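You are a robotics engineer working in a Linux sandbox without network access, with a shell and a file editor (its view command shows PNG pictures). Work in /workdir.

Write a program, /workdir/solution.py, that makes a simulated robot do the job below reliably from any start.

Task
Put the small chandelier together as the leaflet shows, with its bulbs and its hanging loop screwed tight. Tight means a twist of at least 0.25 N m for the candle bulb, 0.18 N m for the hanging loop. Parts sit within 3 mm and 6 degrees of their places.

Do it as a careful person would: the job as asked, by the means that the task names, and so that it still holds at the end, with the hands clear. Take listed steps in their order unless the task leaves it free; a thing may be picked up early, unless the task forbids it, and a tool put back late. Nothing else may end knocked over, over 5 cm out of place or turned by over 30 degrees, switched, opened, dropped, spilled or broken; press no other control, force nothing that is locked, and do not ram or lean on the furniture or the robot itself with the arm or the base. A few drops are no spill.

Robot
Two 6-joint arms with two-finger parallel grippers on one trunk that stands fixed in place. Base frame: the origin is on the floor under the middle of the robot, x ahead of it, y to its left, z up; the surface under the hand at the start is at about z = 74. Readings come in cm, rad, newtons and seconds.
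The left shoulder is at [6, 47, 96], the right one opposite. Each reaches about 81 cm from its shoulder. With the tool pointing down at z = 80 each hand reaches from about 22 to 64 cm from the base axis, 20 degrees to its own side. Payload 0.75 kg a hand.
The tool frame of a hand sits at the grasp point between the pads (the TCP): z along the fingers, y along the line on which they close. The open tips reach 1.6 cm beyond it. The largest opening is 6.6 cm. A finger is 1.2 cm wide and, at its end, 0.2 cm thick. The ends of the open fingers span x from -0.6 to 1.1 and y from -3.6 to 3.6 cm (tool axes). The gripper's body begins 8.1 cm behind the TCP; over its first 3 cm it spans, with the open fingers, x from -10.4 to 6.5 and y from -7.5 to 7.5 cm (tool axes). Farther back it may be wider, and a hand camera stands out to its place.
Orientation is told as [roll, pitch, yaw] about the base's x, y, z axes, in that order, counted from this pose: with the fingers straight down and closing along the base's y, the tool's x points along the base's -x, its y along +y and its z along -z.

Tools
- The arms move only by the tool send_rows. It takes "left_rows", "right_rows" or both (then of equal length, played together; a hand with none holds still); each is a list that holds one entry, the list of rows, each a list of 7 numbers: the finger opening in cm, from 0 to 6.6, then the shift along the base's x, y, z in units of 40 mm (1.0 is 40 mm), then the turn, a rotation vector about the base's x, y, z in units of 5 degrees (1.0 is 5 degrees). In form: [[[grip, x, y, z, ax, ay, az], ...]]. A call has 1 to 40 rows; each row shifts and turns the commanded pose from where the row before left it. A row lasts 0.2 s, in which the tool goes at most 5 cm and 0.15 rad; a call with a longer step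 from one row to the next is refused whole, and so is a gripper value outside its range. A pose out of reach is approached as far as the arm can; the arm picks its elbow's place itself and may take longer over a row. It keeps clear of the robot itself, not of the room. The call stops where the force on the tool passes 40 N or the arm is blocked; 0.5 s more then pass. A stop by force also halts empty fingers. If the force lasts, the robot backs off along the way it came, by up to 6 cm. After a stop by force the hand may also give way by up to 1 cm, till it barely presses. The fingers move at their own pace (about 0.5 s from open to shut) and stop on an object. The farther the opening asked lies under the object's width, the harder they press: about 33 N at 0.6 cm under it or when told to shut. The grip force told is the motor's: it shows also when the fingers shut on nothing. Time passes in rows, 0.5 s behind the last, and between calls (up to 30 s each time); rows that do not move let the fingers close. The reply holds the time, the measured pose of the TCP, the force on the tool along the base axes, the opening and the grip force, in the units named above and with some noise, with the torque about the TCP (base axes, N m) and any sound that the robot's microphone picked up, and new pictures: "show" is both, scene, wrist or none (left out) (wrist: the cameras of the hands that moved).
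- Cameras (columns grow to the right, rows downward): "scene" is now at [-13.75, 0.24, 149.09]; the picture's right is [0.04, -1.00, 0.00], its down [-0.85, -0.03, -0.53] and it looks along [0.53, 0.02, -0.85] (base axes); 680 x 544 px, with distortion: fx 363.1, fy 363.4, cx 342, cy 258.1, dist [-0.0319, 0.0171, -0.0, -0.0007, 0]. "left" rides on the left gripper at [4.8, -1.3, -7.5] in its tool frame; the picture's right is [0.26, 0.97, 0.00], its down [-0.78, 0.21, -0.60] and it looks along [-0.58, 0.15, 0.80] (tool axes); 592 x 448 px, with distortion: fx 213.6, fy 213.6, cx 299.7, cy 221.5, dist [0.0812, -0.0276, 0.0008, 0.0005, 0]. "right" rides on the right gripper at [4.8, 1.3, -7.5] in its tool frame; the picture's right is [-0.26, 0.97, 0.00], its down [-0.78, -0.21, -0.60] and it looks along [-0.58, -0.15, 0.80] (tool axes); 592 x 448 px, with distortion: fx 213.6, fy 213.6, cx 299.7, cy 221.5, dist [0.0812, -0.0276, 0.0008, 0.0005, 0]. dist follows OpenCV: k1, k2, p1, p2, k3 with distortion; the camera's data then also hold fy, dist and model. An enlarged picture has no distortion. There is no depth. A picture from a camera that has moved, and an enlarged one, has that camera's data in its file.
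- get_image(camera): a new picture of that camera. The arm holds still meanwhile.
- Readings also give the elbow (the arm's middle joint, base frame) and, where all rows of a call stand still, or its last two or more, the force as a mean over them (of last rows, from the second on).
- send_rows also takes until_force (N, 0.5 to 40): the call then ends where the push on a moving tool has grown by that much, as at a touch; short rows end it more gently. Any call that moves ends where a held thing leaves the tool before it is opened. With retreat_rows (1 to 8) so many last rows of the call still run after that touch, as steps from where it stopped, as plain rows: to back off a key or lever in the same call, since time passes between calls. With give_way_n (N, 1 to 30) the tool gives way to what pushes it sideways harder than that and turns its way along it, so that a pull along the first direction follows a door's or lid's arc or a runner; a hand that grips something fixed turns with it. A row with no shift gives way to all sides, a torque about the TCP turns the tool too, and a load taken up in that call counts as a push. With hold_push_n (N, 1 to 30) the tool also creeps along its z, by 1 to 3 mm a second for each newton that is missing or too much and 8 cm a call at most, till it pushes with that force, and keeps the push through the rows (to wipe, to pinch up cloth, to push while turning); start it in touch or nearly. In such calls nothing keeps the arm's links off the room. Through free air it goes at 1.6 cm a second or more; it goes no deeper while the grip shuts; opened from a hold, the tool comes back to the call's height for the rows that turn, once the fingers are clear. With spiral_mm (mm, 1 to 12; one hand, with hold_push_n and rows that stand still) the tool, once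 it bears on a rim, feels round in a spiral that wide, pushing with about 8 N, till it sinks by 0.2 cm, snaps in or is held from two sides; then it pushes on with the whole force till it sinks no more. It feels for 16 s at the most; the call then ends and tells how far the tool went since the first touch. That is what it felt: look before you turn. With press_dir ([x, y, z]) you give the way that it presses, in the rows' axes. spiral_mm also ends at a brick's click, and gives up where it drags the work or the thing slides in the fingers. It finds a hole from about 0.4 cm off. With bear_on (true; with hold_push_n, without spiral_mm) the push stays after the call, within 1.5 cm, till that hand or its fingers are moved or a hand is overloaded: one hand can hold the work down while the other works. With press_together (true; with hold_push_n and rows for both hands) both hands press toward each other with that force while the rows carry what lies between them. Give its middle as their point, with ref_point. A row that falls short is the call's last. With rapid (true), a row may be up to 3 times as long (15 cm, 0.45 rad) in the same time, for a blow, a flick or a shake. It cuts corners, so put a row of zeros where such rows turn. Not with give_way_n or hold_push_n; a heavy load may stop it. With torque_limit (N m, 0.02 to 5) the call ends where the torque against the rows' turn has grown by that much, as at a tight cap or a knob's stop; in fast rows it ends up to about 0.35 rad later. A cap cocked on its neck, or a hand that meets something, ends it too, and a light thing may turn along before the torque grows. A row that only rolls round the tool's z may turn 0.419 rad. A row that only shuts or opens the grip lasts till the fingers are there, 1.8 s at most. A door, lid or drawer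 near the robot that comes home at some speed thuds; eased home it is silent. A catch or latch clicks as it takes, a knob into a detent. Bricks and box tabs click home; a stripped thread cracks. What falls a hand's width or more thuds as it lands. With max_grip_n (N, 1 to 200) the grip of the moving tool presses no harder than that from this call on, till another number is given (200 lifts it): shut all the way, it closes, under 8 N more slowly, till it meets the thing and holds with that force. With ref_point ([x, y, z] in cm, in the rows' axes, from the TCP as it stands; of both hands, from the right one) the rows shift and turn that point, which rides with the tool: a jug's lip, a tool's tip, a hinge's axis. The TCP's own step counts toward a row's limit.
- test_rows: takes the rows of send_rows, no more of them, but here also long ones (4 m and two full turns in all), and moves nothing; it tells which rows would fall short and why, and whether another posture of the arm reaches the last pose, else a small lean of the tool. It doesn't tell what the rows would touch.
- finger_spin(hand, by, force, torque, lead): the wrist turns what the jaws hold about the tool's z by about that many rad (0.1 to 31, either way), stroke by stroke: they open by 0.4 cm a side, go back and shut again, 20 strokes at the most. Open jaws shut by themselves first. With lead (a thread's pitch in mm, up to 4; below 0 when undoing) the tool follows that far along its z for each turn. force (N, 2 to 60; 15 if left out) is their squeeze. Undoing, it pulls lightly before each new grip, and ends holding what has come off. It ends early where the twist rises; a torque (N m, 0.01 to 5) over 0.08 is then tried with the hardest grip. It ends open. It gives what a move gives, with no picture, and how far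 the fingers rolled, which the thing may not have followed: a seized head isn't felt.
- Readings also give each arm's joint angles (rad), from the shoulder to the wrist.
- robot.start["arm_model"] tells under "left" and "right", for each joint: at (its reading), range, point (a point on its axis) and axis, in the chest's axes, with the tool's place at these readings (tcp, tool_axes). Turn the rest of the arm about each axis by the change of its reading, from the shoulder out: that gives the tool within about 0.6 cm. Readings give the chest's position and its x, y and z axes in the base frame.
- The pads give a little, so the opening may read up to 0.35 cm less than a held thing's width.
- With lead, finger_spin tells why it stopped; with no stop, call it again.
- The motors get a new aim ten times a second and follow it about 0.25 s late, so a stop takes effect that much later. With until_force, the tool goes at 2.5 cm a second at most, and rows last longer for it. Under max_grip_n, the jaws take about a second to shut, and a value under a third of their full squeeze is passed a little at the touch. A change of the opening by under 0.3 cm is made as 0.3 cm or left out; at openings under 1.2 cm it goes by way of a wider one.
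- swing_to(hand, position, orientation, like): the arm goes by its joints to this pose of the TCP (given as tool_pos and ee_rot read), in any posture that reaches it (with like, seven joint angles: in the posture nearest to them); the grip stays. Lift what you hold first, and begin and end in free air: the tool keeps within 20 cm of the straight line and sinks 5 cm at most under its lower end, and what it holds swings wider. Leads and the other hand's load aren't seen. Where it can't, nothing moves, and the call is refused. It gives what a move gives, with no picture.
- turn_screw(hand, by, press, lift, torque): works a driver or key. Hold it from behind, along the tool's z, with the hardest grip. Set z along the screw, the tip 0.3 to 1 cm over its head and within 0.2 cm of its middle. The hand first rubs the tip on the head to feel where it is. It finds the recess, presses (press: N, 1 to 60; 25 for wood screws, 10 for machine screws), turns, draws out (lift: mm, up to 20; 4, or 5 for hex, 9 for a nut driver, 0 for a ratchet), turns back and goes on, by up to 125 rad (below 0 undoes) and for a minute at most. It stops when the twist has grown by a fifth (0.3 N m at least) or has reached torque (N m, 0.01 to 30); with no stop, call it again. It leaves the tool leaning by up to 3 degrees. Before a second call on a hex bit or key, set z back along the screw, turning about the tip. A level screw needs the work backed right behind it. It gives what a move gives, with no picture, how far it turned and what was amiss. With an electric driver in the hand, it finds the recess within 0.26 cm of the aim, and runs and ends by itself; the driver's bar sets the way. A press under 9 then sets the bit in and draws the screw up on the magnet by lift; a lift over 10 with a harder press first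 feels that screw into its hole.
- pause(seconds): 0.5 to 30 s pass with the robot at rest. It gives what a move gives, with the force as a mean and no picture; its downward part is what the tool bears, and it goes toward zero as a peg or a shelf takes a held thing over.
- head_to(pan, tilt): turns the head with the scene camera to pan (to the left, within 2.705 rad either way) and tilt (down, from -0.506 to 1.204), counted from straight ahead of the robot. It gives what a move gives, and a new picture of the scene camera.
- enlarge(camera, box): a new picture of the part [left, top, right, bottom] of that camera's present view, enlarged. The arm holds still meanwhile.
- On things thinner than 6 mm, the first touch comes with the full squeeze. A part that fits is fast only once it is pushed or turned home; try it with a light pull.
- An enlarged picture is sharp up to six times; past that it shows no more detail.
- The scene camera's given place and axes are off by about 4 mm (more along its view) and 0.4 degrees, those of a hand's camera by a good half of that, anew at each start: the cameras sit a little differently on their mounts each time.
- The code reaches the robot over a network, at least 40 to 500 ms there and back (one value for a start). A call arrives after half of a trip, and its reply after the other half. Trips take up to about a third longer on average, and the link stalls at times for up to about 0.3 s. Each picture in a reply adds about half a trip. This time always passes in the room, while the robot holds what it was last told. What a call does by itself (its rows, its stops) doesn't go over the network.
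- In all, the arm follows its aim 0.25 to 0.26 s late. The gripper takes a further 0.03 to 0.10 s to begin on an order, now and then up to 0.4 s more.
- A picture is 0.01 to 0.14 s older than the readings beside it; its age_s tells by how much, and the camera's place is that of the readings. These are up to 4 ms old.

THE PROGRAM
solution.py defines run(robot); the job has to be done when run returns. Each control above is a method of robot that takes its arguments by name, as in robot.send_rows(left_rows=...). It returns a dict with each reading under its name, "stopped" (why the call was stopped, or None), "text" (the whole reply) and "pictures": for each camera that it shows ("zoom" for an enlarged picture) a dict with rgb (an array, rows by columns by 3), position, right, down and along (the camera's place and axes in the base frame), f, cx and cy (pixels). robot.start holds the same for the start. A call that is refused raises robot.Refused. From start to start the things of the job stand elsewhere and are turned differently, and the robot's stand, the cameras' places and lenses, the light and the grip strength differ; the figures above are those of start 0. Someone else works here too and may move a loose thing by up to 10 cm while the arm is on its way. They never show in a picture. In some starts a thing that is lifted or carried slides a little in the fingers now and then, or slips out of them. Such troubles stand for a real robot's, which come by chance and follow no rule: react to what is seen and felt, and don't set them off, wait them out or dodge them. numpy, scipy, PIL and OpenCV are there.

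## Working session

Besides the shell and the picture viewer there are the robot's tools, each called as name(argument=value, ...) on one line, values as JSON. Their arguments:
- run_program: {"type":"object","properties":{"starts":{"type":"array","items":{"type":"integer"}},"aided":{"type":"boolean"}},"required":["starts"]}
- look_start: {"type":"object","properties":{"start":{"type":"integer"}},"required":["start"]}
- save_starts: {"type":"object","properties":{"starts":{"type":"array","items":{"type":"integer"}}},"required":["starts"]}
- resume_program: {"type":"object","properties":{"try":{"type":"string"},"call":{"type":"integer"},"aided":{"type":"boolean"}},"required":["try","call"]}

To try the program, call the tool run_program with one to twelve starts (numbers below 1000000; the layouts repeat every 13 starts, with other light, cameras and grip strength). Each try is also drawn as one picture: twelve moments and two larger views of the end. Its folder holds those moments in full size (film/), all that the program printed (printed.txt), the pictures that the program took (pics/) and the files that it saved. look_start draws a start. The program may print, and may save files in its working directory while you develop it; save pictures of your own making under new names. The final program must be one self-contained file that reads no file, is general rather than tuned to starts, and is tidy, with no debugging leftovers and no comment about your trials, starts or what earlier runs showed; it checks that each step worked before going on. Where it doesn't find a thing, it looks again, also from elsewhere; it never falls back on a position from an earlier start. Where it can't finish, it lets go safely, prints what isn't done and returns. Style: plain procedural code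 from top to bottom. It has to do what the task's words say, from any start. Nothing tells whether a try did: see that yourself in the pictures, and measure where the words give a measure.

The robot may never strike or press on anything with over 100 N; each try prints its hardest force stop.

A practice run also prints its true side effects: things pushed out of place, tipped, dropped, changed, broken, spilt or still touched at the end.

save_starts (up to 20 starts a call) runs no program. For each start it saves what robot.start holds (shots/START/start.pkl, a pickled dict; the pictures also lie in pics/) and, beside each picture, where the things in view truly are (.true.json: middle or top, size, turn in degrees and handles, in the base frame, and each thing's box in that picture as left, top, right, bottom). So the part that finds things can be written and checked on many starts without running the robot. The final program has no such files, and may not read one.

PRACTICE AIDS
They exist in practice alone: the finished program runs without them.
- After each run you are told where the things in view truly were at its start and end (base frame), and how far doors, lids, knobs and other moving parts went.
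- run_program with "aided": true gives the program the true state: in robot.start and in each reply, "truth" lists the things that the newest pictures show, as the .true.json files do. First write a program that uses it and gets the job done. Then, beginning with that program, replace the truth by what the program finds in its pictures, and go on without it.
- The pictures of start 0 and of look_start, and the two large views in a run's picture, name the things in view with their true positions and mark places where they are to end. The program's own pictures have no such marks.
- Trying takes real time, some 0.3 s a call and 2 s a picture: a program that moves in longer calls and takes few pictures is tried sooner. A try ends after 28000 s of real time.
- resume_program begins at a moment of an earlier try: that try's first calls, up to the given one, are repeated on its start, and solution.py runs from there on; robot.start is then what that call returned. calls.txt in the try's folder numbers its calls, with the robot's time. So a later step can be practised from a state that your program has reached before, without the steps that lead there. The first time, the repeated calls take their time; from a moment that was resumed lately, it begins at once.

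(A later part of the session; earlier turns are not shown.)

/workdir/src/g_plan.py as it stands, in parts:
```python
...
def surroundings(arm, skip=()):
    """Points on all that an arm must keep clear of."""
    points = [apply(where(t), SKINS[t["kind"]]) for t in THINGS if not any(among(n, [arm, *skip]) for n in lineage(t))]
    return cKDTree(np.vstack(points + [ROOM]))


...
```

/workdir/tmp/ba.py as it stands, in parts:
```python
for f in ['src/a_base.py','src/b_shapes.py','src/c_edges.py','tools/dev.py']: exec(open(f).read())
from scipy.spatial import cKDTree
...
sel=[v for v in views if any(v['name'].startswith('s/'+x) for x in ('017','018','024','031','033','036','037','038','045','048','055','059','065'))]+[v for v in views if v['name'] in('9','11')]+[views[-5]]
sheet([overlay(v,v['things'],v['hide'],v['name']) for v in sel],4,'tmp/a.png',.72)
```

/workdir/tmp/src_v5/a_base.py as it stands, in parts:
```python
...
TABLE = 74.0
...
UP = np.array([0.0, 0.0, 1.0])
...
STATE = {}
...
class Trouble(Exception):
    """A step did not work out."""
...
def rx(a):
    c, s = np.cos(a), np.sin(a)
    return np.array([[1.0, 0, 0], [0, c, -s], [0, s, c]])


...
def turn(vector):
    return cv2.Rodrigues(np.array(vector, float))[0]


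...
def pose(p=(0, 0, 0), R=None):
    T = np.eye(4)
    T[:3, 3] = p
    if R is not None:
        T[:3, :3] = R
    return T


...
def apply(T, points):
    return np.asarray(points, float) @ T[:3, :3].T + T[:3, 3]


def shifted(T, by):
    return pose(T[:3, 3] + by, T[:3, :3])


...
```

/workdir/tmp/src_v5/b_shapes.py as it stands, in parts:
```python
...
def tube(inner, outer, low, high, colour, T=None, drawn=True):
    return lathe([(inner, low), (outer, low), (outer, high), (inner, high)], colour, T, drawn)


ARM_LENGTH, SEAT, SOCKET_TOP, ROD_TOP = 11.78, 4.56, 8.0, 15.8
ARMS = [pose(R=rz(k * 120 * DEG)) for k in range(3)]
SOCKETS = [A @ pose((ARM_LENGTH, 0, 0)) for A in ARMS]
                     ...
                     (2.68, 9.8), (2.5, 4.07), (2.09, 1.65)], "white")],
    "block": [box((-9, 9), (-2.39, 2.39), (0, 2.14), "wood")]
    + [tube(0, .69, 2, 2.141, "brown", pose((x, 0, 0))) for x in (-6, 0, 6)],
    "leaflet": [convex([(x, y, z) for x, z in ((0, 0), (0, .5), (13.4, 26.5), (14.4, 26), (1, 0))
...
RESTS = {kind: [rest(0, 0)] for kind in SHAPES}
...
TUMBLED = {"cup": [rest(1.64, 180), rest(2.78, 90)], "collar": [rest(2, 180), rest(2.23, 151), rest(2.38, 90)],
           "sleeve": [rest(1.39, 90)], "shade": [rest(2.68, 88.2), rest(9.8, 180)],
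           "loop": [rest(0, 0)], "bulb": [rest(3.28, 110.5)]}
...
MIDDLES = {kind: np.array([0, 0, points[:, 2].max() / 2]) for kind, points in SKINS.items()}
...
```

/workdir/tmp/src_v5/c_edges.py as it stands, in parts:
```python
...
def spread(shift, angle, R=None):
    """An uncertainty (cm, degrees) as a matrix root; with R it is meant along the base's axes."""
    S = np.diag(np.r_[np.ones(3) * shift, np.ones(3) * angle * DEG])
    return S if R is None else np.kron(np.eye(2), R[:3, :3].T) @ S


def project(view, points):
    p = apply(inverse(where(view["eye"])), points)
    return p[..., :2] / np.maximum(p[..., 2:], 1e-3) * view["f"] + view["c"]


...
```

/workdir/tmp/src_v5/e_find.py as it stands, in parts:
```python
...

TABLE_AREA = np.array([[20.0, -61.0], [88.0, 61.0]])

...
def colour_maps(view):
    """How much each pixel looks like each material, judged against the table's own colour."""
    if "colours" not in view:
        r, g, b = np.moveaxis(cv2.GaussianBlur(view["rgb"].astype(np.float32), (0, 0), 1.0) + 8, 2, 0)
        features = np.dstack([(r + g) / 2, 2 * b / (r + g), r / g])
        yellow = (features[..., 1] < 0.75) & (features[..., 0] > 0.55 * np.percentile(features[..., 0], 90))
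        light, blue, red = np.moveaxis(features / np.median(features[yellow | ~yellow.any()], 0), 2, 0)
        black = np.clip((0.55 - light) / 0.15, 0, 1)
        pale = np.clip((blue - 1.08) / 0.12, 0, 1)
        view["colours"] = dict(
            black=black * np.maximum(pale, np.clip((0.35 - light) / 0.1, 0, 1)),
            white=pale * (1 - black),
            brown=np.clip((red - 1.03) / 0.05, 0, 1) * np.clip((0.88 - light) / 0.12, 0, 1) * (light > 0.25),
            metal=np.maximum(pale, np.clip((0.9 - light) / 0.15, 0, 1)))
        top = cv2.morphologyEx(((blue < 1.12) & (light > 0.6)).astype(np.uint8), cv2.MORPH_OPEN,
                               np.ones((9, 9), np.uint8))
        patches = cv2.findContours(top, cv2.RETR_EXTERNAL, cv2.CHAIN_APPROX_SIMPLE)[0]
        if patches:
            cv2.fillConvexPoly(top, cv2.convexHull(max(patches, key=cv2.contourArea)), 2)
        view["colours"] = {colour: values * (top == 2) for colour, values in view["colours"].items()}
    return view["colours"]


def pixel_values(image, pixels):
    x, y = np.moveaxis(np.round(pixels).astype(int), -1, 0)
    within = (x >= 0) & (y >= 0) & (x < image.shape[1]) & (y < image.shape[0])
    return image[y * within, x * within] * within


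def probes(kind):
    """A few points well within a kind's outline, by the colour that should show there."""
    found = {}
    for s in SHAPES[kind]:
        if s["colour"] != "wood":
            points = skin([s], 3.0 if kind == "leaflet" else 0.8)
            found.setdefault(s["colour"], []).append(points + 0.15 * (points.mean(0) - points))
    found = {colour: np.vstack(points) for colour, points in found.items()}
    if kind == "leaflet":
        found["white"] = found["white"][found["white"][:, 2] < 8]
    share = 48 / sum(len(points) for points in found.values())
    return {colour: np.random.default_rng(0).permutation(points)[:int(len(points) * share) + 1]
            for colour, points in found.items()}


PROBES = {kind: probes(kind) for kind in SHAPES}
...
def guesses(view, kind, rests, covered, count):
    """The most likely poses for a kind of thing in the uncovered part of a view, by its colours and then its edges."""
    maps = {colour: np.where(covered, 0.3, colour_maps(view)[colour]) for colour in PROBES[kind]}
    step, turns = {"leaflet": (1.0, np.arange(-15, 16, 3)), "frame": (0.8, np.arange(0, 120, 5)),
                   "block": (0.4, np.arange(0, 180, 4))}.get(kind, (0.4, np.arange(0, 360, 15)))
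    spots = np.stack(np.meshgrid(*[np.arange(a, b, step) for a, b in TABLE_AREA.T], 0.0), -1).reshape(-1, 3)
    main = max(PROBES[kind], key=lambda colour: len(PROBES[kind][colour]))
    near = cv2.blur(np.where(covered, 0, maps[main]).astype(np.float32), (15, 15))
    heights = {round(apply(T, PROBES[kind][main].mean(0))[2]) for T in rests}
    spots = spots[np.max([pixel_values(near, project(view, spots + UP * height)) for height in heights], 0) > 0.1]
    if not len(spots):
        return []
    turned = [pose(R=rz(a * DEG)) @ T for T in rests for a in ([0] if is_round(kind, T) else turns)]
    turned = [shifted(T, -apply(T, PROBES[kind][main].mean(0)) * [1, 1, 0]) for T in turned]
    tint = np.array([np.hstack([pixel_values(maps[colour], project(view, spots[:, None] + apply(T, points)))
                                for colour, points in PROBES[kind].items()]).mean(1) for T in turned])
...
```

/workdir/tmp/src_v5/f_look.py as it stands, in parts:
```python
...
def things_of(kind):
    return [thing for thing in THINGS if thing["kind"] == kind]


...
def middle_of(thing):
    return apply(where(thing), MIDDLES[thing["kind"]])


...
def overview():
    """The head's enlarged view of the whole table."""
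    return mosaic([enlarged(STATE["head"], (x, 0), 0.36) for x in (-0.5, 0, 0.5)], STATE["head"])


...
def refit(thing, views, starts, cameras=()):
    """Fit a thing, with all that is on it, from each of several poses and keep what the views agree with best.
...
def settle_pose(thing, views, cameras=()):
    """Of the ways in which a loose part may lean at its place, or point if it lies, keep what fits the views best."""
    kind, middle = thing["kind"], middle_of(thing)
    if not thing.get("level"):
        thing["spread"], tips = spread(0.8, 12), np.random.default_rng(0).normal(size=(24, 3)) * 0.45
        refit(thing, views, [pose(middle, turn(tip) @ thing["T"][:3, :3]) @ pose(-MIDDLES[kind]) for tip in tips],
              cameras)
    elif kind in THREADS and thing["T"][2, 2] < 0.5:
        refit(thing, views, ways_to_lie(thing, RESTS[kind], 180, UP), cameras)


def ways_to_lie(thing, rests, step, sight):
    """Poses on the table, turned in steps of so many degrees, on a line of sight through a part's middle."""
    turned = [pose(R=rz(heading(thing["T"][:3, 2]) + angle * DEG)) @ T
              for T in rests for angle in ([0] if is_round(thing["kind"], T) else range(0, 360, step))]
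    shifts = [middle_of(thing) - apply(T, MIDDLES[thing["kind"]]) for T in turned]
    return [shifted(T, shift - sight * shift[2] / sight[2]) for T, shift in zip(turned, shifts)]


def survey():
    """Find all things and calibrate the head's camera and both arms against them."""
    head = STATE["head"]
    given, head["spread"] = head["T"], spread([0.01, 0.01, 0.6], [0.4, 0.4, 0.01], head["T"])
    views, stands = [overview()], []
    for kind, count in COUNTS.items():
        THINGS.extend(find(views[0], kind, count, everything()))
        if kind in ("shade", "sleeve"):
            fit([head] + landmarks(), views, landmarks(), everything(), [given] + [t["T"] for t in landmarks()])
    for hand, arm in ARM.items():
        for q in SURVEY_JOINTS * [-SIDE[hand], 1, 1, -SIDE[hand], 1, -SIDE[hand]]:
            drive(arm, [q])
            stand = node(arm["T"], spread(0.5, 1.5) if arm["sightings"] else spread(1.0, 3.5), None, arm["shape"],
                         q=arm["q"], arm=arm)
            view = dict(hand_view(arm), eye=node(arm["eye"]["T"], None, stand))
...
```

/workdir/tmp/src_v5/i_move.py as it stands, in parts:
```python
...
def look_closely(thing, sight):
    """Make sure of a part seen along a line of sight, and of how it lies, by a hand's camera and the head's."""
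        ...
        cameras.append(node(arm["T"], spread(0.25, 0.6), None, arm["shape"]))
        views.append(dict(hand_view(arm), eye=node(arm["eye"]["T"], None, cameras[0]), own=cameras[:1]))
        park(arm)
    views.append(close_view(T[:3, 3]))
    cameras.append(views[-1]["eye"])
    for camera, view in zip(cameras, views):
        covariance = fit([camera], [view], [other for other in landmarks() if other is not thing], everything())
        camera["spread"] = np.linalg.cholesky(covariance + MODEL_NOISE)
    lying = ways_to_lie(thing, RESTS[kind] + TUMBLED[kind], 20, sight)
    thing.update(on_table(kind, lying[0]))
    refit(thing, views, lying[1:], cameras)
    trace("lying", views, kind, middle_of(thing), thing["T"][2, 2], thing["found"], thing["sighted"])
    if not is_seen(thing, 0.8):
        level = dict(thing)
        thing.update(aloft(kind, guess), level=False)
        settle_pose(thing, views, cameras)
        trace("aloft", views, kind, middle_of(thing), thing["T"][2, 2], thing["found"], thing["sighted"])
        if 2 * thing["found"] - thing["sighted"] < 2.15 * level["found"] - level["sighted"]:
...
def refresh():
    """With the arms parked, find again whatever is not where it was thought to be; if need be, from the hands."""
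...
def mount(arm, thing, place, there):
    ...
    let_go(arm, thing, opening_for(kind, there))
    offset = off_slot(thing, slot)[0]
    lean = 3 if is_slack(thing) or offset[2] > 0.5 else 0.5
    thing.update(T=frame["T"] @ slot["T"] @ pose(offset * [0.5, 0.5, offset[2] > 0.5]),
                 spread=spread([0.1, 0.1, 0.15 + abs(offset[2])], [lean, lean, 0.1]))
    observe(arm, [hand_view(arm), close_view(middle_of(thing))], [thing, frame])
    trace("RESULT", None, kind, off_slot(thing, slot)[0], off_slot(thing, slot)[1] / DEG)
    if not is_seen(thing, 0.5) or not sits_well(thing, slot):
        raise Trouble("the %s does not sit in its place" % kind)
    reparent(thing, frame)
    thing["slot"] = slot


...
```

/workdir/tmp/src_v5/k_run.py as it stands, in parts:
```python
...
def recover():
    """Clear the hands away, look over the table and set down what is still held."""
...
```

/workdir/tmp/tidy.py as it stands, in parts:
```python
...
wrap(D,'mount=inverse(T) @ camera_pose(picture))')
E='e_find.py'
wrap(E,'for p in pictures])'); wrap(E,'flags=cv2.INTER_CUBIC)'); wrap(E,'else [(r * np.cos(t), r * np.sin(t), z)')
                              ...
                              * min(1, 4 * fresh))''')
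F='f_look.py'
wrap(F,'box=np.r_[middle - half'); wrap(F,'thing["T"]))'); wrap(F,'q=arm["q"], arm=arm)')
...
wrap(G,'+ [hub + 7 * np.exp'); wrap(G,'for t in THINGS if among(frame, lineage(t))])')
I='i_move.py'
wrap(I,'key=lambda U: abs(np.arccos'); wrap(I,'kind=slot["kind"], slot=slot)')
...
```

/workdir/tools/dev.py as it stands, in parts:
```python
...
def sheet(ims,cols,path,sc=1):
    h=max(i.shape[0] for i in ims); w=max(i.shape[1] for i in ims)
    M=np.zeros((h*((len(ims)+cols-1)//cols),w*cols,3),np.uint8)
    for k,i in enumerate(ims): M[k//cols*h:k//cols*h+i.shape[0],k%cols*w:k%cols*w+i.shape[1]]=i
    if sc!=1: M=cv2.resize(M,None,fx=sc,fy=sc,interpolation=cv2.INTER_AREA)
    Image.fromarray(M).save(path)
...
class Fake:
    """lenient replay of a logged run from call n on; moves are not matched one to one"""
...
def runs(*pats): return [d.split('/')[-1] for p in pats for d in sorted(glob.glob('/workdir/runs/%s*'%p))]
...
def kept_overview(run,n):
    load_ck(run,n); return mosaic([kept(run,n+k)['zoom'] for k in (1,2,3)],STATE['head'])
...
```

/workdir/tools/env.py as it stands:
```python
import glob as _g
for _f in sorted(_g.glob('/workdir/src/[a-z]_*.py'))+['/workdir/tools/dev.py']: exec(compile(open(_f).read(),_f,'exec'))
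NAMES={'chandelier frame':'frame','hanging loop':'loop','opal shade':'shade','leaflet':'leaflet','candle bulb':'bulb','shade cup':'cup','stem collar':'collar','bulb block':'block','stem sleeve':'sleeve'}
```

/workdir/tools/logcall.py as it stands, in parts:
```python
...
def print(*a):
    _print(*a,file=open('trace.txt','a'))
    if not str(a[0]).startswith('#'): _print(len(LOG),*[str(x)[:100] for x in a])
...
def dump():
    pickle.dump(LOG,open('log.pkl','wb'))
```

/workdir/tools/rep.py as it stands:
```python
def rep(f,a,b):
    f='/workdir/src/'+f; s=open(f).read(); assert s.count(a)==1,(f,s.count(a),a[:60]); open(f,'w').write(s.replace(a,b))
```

View /workdir/tmp/m.png

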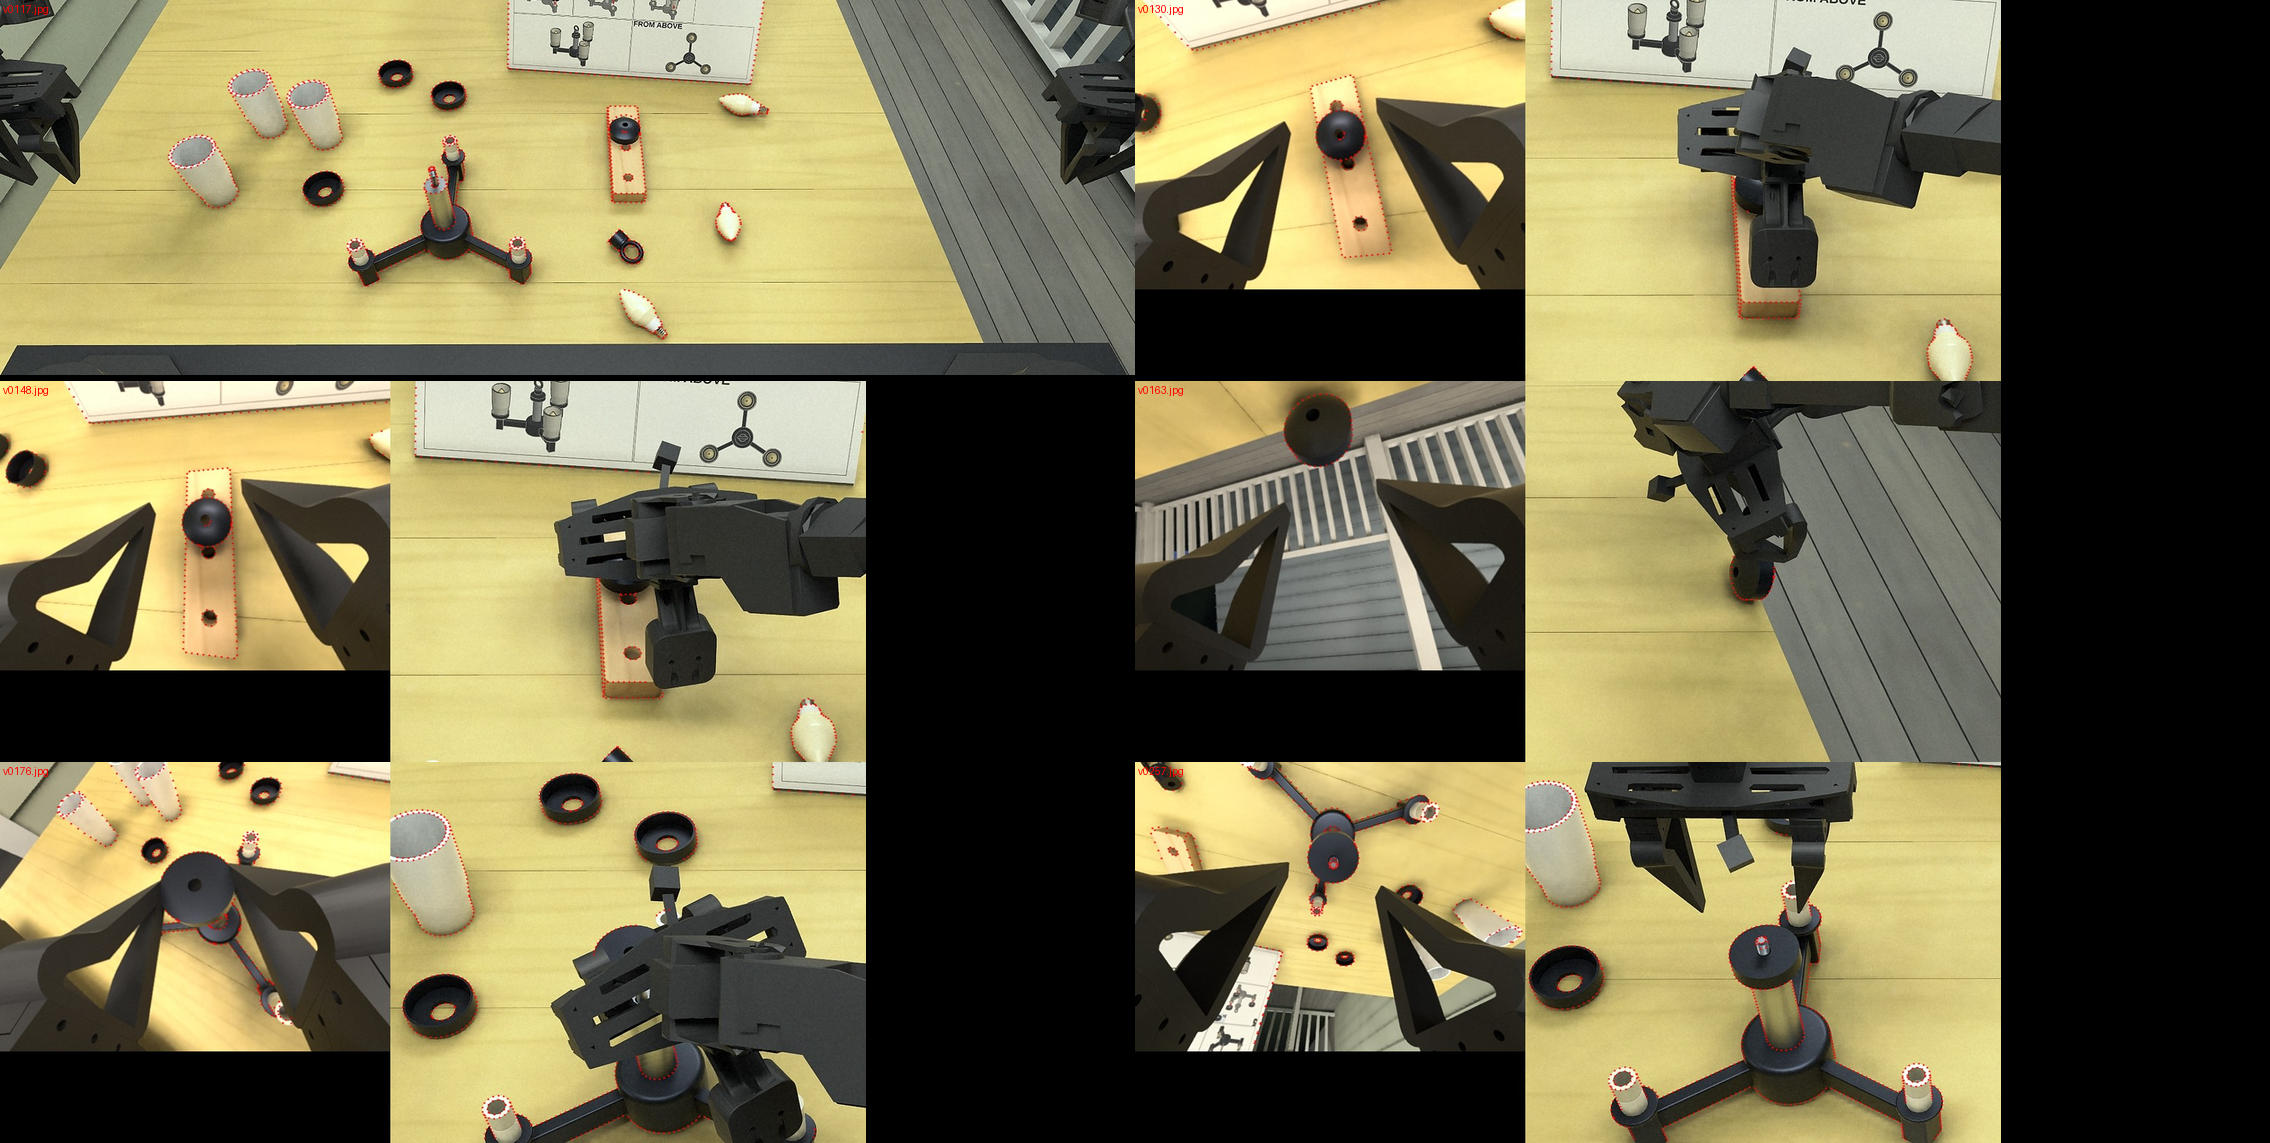

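```bash
cd /workdir && export OMP_NUM_THREADS=1 && cat > tmp/a.py <<'E'
exec(open('tools/rep.py').read())
rep('b_shapes.py','''ARM_LENGTH, SEAT, SOCKET_TOP, ROD_TOP = 11.78, 4.56, 8.0, 15.8
''','''ARM_LENGTH, SEAT, SOCKET_TOP, ROD_TOP, BLOCK_TOP = 11.78, 4.56, 8.0, 15.8, 2.14
''')
rep('b_shapes.py','''(-2.39, 2.39), (0, 2.14), "wood")]
    + [tube(0, .69, 2, 2.141, "brown"''','''(-2.39, 2.39), (0, BLOCK_TOP), "wood")]
    + [tube(0, .69, 2, BLOCK_TOP + .001, "brown"''')
rep('f_look.py','''        thing["spread"], tips = spread(0.8, 12), np.random.default_rng(0).normal(size=(24, 3)) * 0.45
        refit(thing, views, [pose(middle, turn(tip) @ thing["T"][:3, :3]) @ pose(-MIDDLES[kind]) for tip in tips],
              cameras)
''','''        thing["spread"], tips = spread(0.8, 12), np.random.default_rng(0).normal(size=(24, 3)) * 0.45
        refit(thing, views, [pose(middle, turn(tip) @ thing["T"][:3, :3] @ rx(flip)) @ pose(-MIDDLES[kind])
                             for tip in tips for flip in (0, np.pi)], cameras)
''')
rep('f_look.py','''    """Poses on the table, turned in steps of so many degrees, on a line of sight through a part's middle."""''','''    """Resting poses, turned in steps of so many degrees, on a line of sight through a part's middle."""''')
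rep('i_move.py','''    lying = ways_to_lie(thing, RESTS[kind] + TUMBLED[kind], 20, sight)
''','''    lying, props = ways_to_lie(thing, RESTS[kind] + TUMBLED[kind], 20, sight), surroundings(None, [thing])
    lying += [shifted(U, top * sight / sight[2]) for top in (BLOCK_TOP, SEAT, SEAT + 8) for U in lying
              if props.query(np.r_[apply(U, MIDDLES[kind])[:2], TABLE] + top * sight / sight[2])[0] < 0.8]
''')
rep('i_move.py','''        raise Trouble("the %s does not sit in its place" % kind)''','''        look_closely(thing, UP)
        raise Trouble("the %s does not sit in its place" % kind)''')
E
python tmp/a.py; cat tmp/lookre.py; ls runs/035_start109/pics | head -20; sed -n 1,12p runs/035_start109/calls.txt; grep -n "" runs/035_start109/calls.txt | sed -n 108,124p
```

```text
exec(open('tools/env.py').read())
import re
INV={v:k for k,v in NAMES.items()}
MSG=[]
def trace(t,v,*a):
    if t in('lying','aloft'): MSG.append('%s %s %.1f %d/%d=%.2f'%(t,a[1].round(1),a[2],a[3],a[4],a[3]/max(a[4],1)))
part=int(sys.argv[1]); k=0
for r in runs('034'):
    for l in open('runs/%s/trace.txt'%r):
        if l.startswith('#LOOK'):
            k+=1; w=l.split(); n=int(w[1]); kind=w[3]
            if k%2!=part and part<2 or len(sys.argv)>2 and '%s@%d'%(r[9:],n) not in sys.argv[2:]: continue
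            R=Kept(r,n); t=THINGS[int(w[2])]; MSG.clear(); t0=time.time()
            try: ok=look_closely(t,middle_of(t)-STATE['head']['T'][:3,3])
            except Trouble as e: ok=e
            ts=[x for e in R.L[max(n-3,0):n+12] for x in (lambda u:u['things'] if isinstance(u,dict) else u)(e[2].get('truth') or []) if x['name']==INV[kind]]
            x=min(ts,key=lambda x:norm(np.array(x['centre'])-middle_of(t))) if ts else None
            print(r[9:],n,kind,' | '.join(MSG),ok,'L' if t['level'] else 'A','|| true',x and (x['centre'],'%.1f'%np.cos(x['tilt']*DEG)),'%.0fs'%(time.time()-t0),flush=True)
135_zoom.json
135_zoom.png
136_zoom.json
136_zoom.png
137_zoom.json
137_zoom.png
140_right.json
140_right.png
143_zoom.json
143_zoom.png
146_right.json
146_right.png
147_right.json
147_right.png
148_zoom.json
148_zoom.png
151_zoom.json
151_zoom.png
152_zoom.json
152_zoom.png
1 1.5 s swing_to
2 4.0 s swing_to
3 5.4 s head_to
4 5.9 s enlarge
5 6.3 s enlarge
6 6.8 s enlarge
7 14.9 s send_rows
8 15.2 s get_image
9 19.1 s send_rows
10 19.3 s get_image
11 22.9 s send_rows
12 23.2 s get_image
108:108 200.1 s send_rows
109:109 201.1 s swing_to
110:110 201.4 s enlarge
111:111 201.9 s enlarge
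112:112 202.3 s enlarge
113:113 210.1 s send_rows
114:114 210.4 s get_image
115:115 216.8 s send_rows
116:116 217.9 s swing_to
117:117 218.2 s enlarge
118:118 233.8 s send_rows
119:119 234.1 s get_image
120:120 234.8 s get_image
121:121 235.3 s enlarge
122:122 242.5 s send_rows
123:123 243.5 s swing_to
124:124 243.8 s enlarge
```

```bash
cd /workdir && export OMP_NUM_THREADS=1 && cat > tmp/a.py <<'E'
exec(open('tools/env.py').read())
def trace(t,v,*a): print('   ',t,*a) if t!='obs' else 0
Fake('035_start109',109)
t0=time.time(); refresh(); print(time.time()-t0)
t=things_of('collar')[0]; print(middle_of(t),t['T'][2,2],t['level'])
Fake('035_start109',273)
t0=time.time(); recover(); print(time.time()-t0)
t=things_of('collar')[0]; print(middle_of(t),t['T'][2,2],t['level'])
E
timeout 550 python tmp/a.py; (timeout 500 python tmp/lookre.py 0 > tmp/o1.txt 2>&1 & timeout 500 python tmp/lookre.py 1 > tmp/o2.txt 2>&1; wait); cat tmp/o1.txt tmp/o2.txt | cut -c1-200
```

```text
0 67 cup lying [38.6 17.9 74.8] 1.0 161/180=0.89 True L || true ([37.7, 17.8, 74.8], '1.0') 2s
0 402 cup lying [ 60.1 -14.5  74.8] 1.0 158/174=0.91 True L || true ([59.3, -14.5, 74.8], '1.0') 1s
0 556 cup lying [61.8 21.5 74.8] 1.0 158/182=0.87 True L || true ([60.7, 21.4, 74.8], '1.0') 1s
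0 589 cup lying [65.5 25.8 74.8] 1.0 157/175=0.90 True L || true ([64.3, 25.8, 74.8], '1.0') 1s
0 618 cup lying [34.4 23.9 74.8] -1.0 178/194=0.92 True L || true ([33.7, 23.7, 74.9], '-1.0') 1s
1 89 sleeve lying [29.9 -5.4 75.4] -0.0 165/213=0.77 | aloft [29.9 -5.4 75.3] -0.0 166/213=0.78 True L || true ([30.0, -4.9, 75.3], '0.0') 3s
1 507 cup lying [59.1 30.7 74.8] 1.0 104/119=0.87 True L || true ([59.0, 31.4, 74.8], '1.0') 1s
107 43 bulb lying [48.5 42.9 75.6] 0.3 136/145=0.94 True L || true ([48.3, 42.8, 75.6], '0.3') 3s
107 260 bulb lying [ 20.2 -14.9  75.6] 0.3 49/54=0.91 True L || true ([19.7, -14.7, 75.6], '0.3') 3s
107 520 cup lying [31.8 -5.4 74.8] 1.0 171/198=0.86 True L || true ([31.3, -5.3, 74.8], '1.0') 1s
107 530 bulb lying [ 20.3 -14.7  75.6] -0.0 63/70=0.90 True L || true ([19.7, -14.7, 75.6], '0.3') 3s
107 568 bulb lying [85.  -3.8 75.6] 0.3 0/0=0.00 | aloft [84.9 -3.8 75.6] -0.0 0/0=0.00 False A || true ([48.3, 42.8, 75.6], '0.3') 1s
107 594 cup lying [22.3  2.5 74.8] -1.0 125/154=0.81 True L || true ([21.9, 2.6, 74.8], '-1.0') 1s
107 599 bulb  REPLAY over L || true ([48.3, 42.8, 75.6], '0.3') 0s
108 198 loop lying [ 52.1 -13.6  74.9] -0.3 145/146=0.99 True L || true ([51.7, -13.5, 74.9], '-0.3') 2s
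108 467 cup lying [30.6 28.1 76.8] 0.0 76/136=0.56 | aloft [30.5 28.3 76.5] 0.5 148/158=0.94 True A || true ([30.3, 28.3, 76.7], '0.5') 3s
108 618 bulb lying [36.8 10.3 75.6] -0.0 146/151=0.97 True L || true ([36.6, 10.4, 75.7], '-0.0') 3s
109 128 collar lying [ 43.8 -31.6  75.4] -0.9 15/101=0.15 | aloft [ 43.9 -29.   77.2] -0.6 73/143=0.51 False A || true ([56.4, -9.4, 77.2], '1.0') 3s
110 145 collar lying [47.3 -8.5 75. ] 1.0 88/99=0.89 True L || true ([47.1, -8.8, 75.0], '1.0') 3s
111 425 cup lying [63.5 24.  74.8] 1.0 150/167=0.90 True L || true ([64.2, 23.4, 74.8], '1.0') 1s
111 870 shade lying [49.3 31.3 78.9] 1.0 416/428=0.97 True L || true ([50.1, 30.9, 78.9], '1.0') 1s
112 139 collar lying [43.3 -0.2 75. ] -1.0 79/87=0.91 True L || true ([43.6, 0.0, 75.0], '-1.0') 3s
112 241 collar lying [28.9 25.5 75. ] -1.0 110/127=0.87 True L || true ([29.3, 25.6, 75.0], '-1.0') 2s
112 524 cup lying [ 43.5 -10.   76.8] -0.0 95/105=0.90 True L || true ([43.7, -9.8, 76.8], '0.0') 3s
113 172 collar lying [42.6  2.2 75. ] -1.0 101/108=0.94 True L || true None 3s
113 441 cup lying [ 50.4 -13.6  74.8] 1.0 54/83=0.65 | aloft [ 50.2 -13.5  76.1] -0.8 146/164=0.89 True A || true ([50.3, -13.0, 76.4], '-0.8') 4s
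113 509 cup lying [63.3 23.  74.8] 1.0 146/162=0.90 True L || true ([63.3, 23.4, 74.9], '1.0') 1s
113 738 bulb lying [35.7 20.1 75.6] -0.0 126/138=0.91 True L || true ([35.7, 20.5, 75.7], '-0.0') 3s
114 204 collar lying [ 41.1 -29.4  75. ] -1.0 93/111=0.84 True L || true ([40.9, -28.9, 75.0], '-1.0') 2s
114 268 collar lying [ 38.  -48.5  75. ] -1.0 89/106=0.84 True L || true ([37.9, -47.8, 75.0], '-1.0') 2s
115 169 loop lying [25.9  5.5 74.9] -0.3 123/152=0.81 True L || true ([25.7, 5.7, 74.9], '-0.3') 2s
115 448 cup lying [34.1 22.5 74.8] 1.0 150/169=0.89 True L || true ([33.9, 22.5, 74.8], '1.0') 1s
2 171 loop lying [37.  -5.2 74.9] -0.3 100/136=0.74 | aloft [37.  -5.3 75. ] -0.1 140/141=0.99 True A || true ([37.0, -5.1, 75.1], '-0.1') 5s
2 377 cup lying [48.9 -1.  74.8] 1.0 143/166=0.86 True L || true ([48.9, -0.8, 74.8], '1.0') 1s
2 866 shade lying [43.2 34.2 76.9] 0.0 271/275=0.99 True L || true ([43.1, 34.2, 76.8], '0.0') 1s
0 62 cup lying [33.7 14.9 74.8] 1.0 151/180=0.84 True L || true ([32.8, 14.8, 74.8], '1.0') 1s
0 346 cup lying [ 23.7 -18.1  74.8] 1.0 163/180=0.91 True L || true ([23.1, -18.1, 74.8], '1.0') 1s
0 407 bulb lying [56.9 22.2 75.6] -0.0 130/138=0.94 True L || true ([55.9, 22.0, 75.7], '-0.0') 3s
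0 561 bulb lying [52.1 22.1 75.6] -0.0 122/141=0.87 True L || true ([51.1, 22.0, 75.6], '-0.0') 3s
0 594 bulb lying [56.5 28.4 75.6] 0.3 62/70=0.89 True L || true ([55.4, 28.2, 75.6], '0.3') 5s
1 67 sleeve lying [40.9 -0.1 75.4] -0.0 157/186=0.84 True L || true ([40.9, 0.5, 75.3], '0.0') 1s
1 206 collar lying [50.7  9.7 75. ] 1.0 104/109=0.95 True L || true ([50.7, 10.3, 75.0], '1.0') 2s
1 530 cup lying [45.2 35.4 74.8] 1.0 137/168=0.82 True L || true ([45.1, 35.9, 74.8], '1.0') 1s
107 255 loop lying [ 28.9 -13.4  74.9] -0.3 147/175=0.84 True L || true ([28.3, -13.2, 75.0], '-0.2') 2s
107 408 bulb  REPLAY over L || true ([26.0, -5.5, 75.7], '-0.0') 0s
107 525 bulb lying [24.7  2.7 75.6] -0.0 135/151=0.89 True L || true ([24.2, 2.7, 75.7], '-0.0') 3s
107 568 bulb lying [80.  -3.5 75.6] 0.3 0/0=0.00 | aloft [79.9 -3.5 75.6] -0.0 0/0=0.00 False A || true ([48.3, 42.8, 75.6], '0.3') 1s
107 568 cup lying [22.5  3.2 74.8] -1.0 129/158=0.82 True L || true ([22.2, 3.3, 74.9], '-1.0') 1s
107 599 bulb  REPLAY over L || true ([48.3, 42.8, 75.6], '0.3') 0s
107 762 bulb lying [79.4 -3.9 75.6] 0.3 0/0=0.00 | aloft [79.3 -3.9 75.6] -0.0 0/0=0.00 False A || true ([39.1, -6.2, 84.6], '1.0') 0s
108 368 cup lying [48.2 35.4 74.8] 1.0 148/167=0.89 True L || true ([48.1, 35.4, 74.8], '1.0') 1s
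108 500 cup lying [28.9 31.6 74.8] 1.0 165/180=0.92 True L || true ([28.9, 31.6, 74.9], '1.0') 1s
108 823 bulb lying [35.  10.5 75.6] -0.0 152/167=0.91 True L || true ([34.8, 10.6, 75.7], '-0.0') 3s
110 123 bulb lying [43.  19.8 75.6] 0.3 129/141=0.91 True L || true ([42.9, 19.5, 75.6], '0.3') 3s
110 878 shade lying [ 37.8 -45.5  76.8] 0.0 351/392=0.90 True L || true ([37.4, -45.7, 76.8], '0.0') 1s
111 430 bulb lying [64.4 49.  75.6] 0.3 111/123=0.90 True L || true ([65.2, 48.5, 75.6], '0.3') 3s
112 117 collar lying [ 54.1 -34.   75. ] 1.0 112/116=0.97 True L || true ([54.3, -33.8, 75.0], '1.0') 2s
112 201 collar lying [25.  22.8 75. ] -1.0 115/132=0.87 True L || true ([25.5, 22.8, 75.0], '-1.0') 2s
112 502 cup lying [ 31.6 -12.9  74.8] 1.0 175/198=0.88 True L || true ([31.8, -12.7, 74.8], '1.0') 1s
113 43 cup lying [ 30.2 -17.8  74.8] 1.0 157/179=0.88 True L || true ([30.5, -17.4, 74.8], '1.0') 1s
113 271 loop lying [ 57.2 -25.   74.9] -0.3 107/122=0.88 True L || true ([57.6, -24.5, 74.9], '-0.3') 2s
113 488 shade lying [74.9 17.4 78.9] 1.0 320/354=0.90 True L || true ([74.9, 18.0, 78.9], '1.0') 1s
113 595 cup lying [42.4 10.7 76.8] -0.0 50/107=0.47 | aloft [42.6 10.6 76.4] 0.4 132/135=0.98 True A || true ([42.6, 11.0, 76.7], '0.4') 3s
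114 182 collar lying [ 38.5 -21.1  75. ] -1.0 92/108=0.85 True L || true ([38.5, -20.6, 75.0], '-1.0') 2s
114 245 collar lying [ 38.5 -46.4  75. ] -1.0 83/106=0.78 | aloft [ 38.6 -46.4  75.5] 1.0 90/113=0.80 True L || true ([38.3, -45.8, 75.0], '-1.0') 3s
114 290 collar lying [ 40.8 -46.2  75. ] -1.0 87/105=0.83 True L || true ([40.6, -45.6, 75.0], '-1.0') 2s
115 384 cup lying [49.7 27.9 74.8] 1.0 135/158=0.85 True L || true ([49.4, 27.9, 74.8], '1.0') 1s
115 642 bulb  REPLAY over L || true ([61.7, -18.9, 75.6], '-0.0') 0s
2 346 cup lying [49.4 -0.9 74.8] 1.0 143/164=0.87 True L || true ([49.3, -0.6, 74.8], '1.0') 1s
2 437 cup lying [39.9 22.3 74.8] 1.0 147/169=0.87 True L || true ([40.0, 22.3, 74.9], '1.0') 1sTraceback (most recent call last):
  File "/workdir/tmp/a.py", line 3, in <module>
    Fake('035_start109',109)
    ~~~~^^^^^^^^^^^^^^^^^^^^
  File "/workdir/tools/dev.py", line 44, in __init__
    load_ck(run,n); STATE['robot']=s; s.last=next(e[2] for e in s.L[n-1::-1] if 'left_tool_pos' in e[2])
                                             ~~~~^^^^^^^^^^^^^^^^^^^^^^^^^^^^^^^^^^^^^^^^^^^^^^^^^^^^^^^
  File "/workdir/tools/dev.py", line 44, in <genexpr>
    load_ck(run,n); STATE['robot']=s; s.last=next(e[2] for e in s.L[n-1::-1] if 'left_tool_pos' in e[2])
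                                                                                                   ~^^^
TypeError: 'NoneType' object is not subscriptable
```

```bash
cd /workdir && export OMP_NUM_THREADS=1 && sed -i "s/s.last=next(e\[2\] for e in s.L\[n-1::-1\] if 'left_tool_pos' in e\[2\])/s.last=next((e[2] for e in s.L[n-1::-1] if e and 'left_tool_pos' in e[2]),dict(stopped=None))/" tools/dev.py && timeout 550 python tmp/a.py
```

```text
    lying collar [56.76 -9.24 77.14] 0.9999999917188828 90 95
    refreshed []
4.041653871536255
[56.76 -9.24 77.14] 0.9999999917188828 True
    lying collar [38.2  16.4  87.56] -0.9999998465707163 78 81
    refreshed []
6.031697511672974
[38.2  16.4  87.56] -0.9999998465707163 True
```

```bash
cd /workdir && export OMP_NUM_THREADS=1 && cat > tmp/a.py <<'E'
exec(open('tools/env.py').read())
import re
for r in runs('034'):
    ns=[int(l.split()[0][1:]) for l in open('runs/%s/trace.txt'%r) if 'REFRESH' in l]
    v=kept_overview(r,ns[0])
    rgb=cv2.GaussianBlur(v['rgb'].astype(np.float32),(0,0),1)+8
    yel=(2*rgb[...,2]/(rgb[...,0]+rgb[...,1])<0.78)&(rgb[...,0]>110)
    out=[]
    for x in (25,35,50,65,80):
        ys=np.arange(-75,75,0.25); m=pixel_values(yel,project(v,np.c_[x+0*ys,ys,74+0*ys]))>0
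        out.append('%d:[%.1f %.1f]'%(x,ys[m].min(),ys[m].max()))
    xs=np.arange(5,100,.25); m=pixel_values(yel,project(v,np.c_[xs,0*xs+50,74+0*xs]))>0
    print(r,*out,xs[m].min(),xs[m].max())
E
timeout 550 python tmp/a.py
```

```text
034_start0 25:[-63.0 67.8] 35:[-63.2 74.8] 50:[-63.2 74.8] 65:[-63.5 74.8] 80:[-63.5 74.8] 23.0 92.0
034_start1 25:[-54.0 72.8] 35:[-54.0 74.8] 50:[-74.2 74.8] 65:[-54.0 74.8] 80:[-54.2 74.8] 22.25 93.25
034_start107 25:[-63.5 67.0] 35:[-63.2 67.2] 50:[-63.2 67.2] 65:[-63.2 67.2] 80:[-63.2 67.2] 22.5 94.0
034_start108 25:[-48.2 72.8] 35:[-48.2 74.8] 50:[-48.2 73.8] 65:[-48.2 74.8] 80:[-48.0 74.8] 22.25 78.5
034_start109 25:[-53.0 72.5] 35:[-53.0 74.8] 50:[-52.8 73.8] 65:[-52.8 74.8] 80:[-52.8 74.8] 22.5 94.0
034_start110 25:[-63.2 67.2] 35:[-63.2 73.5] 50:[-63.0 74.0] 65:[-62.8 74.5] 80:[-62.8 67.5] 22.0 94.5
034_start111 25:[-48.0 72.0] 35:[-48.0 74.8] 50:[-47.8 74.8] 65:[-47.8 74.8] 80:[-47.5 74.8] 21.25 83.25
034_start112 25:[-63.2 67.0] 35:[-63.2 67.2] 50:[-63.2 67.2] 65:[-63.2 67.2] 80:[-63.2 67.2] 21.75 93.75
034_start113 25:[-58.5 72.0] 35:[-58.5 72.0] 50:[-58.5 72.0] 65:[-58.8 71.8] 80:[-58.8 71.5] 22.25 93.25
034_start114 25:[-73.0 56.8] 35:[-73.8 56.8] 50:[-73.8 56.8] 65:[-73.8 56.8] 80:[-73.5 56.5] 22.5 94.75
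034_start115 25:[-53.2 72.5] 35:[-53.2 74.8] 50:[-53.5 74.8] 65:[-53.5 74.8] 80:[-53.2 74.8] 22.25 93.25
034_start2 25:[-63.5 67.2] 35:[-63.5 74.5] 50:[-63.5 74.5] 65:[-63.8 74.5] 80:[-63.8 74.5] 22.0 91.0
```

```bash
cd /workdir && export OMP_NUM_THREADS=1 && cat > tmp/a.py <<'E'
exec(open('tools/rep.py').read())
rep('e_find.py','''TABLE_AREA = np.array([[20.0, -61.0], [88.0, 61.0]])''','''SEARCH_AREA = np.array([[18.0, -70.0], [88.0, 65.0]])''')
rep('e_find.py','''    spots = np.stack(np.meshgrid(*[np.arange(a, b, step) for a, b in TABLE_AREA.T], 0.0), -1).reshape(-1, 3)
    main = max(PROBES[kind], key=lambda colour: len(PROBES[kind][colour]))
''','''    spots, main = grid(step), max(PROBES[kind], key=lambda colour: len(PROBES[kind][colour]))
''')
rep('e_find.py','''            metal=np.maximum(pale, np.clip((0.9 - light) / 0.15, 0, 1)))''','''            metal=np.maximum(pale, np.clip((0.9 - light) / 0.15, 0, 1)),
            table=1.0)''')
rep('e_find.py','''def probes(kind):''','''def grid(step):
    return np.stack(np.meshgrid(*[np.arange(a, b, step) for a, b in SEARCH_AREA.T], 0.0), -1).reshape(-1, 3)


def off_the_table(view):
    """The spots at which the view shows no table."""
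    spots = grid(1.5)
    return spots[pixel_values(colour_maps(view)["table"], project(view, spots + TABLE * UP)) == 0, :2]


def probes(kind):''')
rep('f_look.py','''    views, stands = [overview()], []
''','''    views, stands = [overview()], []
    STATE["void"] = off_the_table(views[0])
''')
E
python tmp/a.py; cat > tmp/a.py <<'E'
exec(open('tools/env.py').read())
ims=[]; V={}
for r in runs('034'):
    ns=[int(l.split()[0][1:]) for l in open('runs/%s/trace.txt'%r) if 'REFRESH' in l]
    v=kept_overview(r,ns[0]); P=off_the_table(v); im=v['rgb'].copy(); V[int(r[9:])%13]=P
    for u in project(v,np.c_[P,74+0*P[:,0]]): cv2.circle(im,(int(u[0]),int(u[1])),3,(255,0,0),-1)
    cv2.putText(im,r,(10,40),0,1.2,(255,0,255),3); ims.append(im)
sheet(ims,3,'tmp/a.png',0.38); pickle.dump(V,open('tmp/void.pkl','wb'))
E
timeout 550 python tmp/a.py
```

```text
(no output)
```

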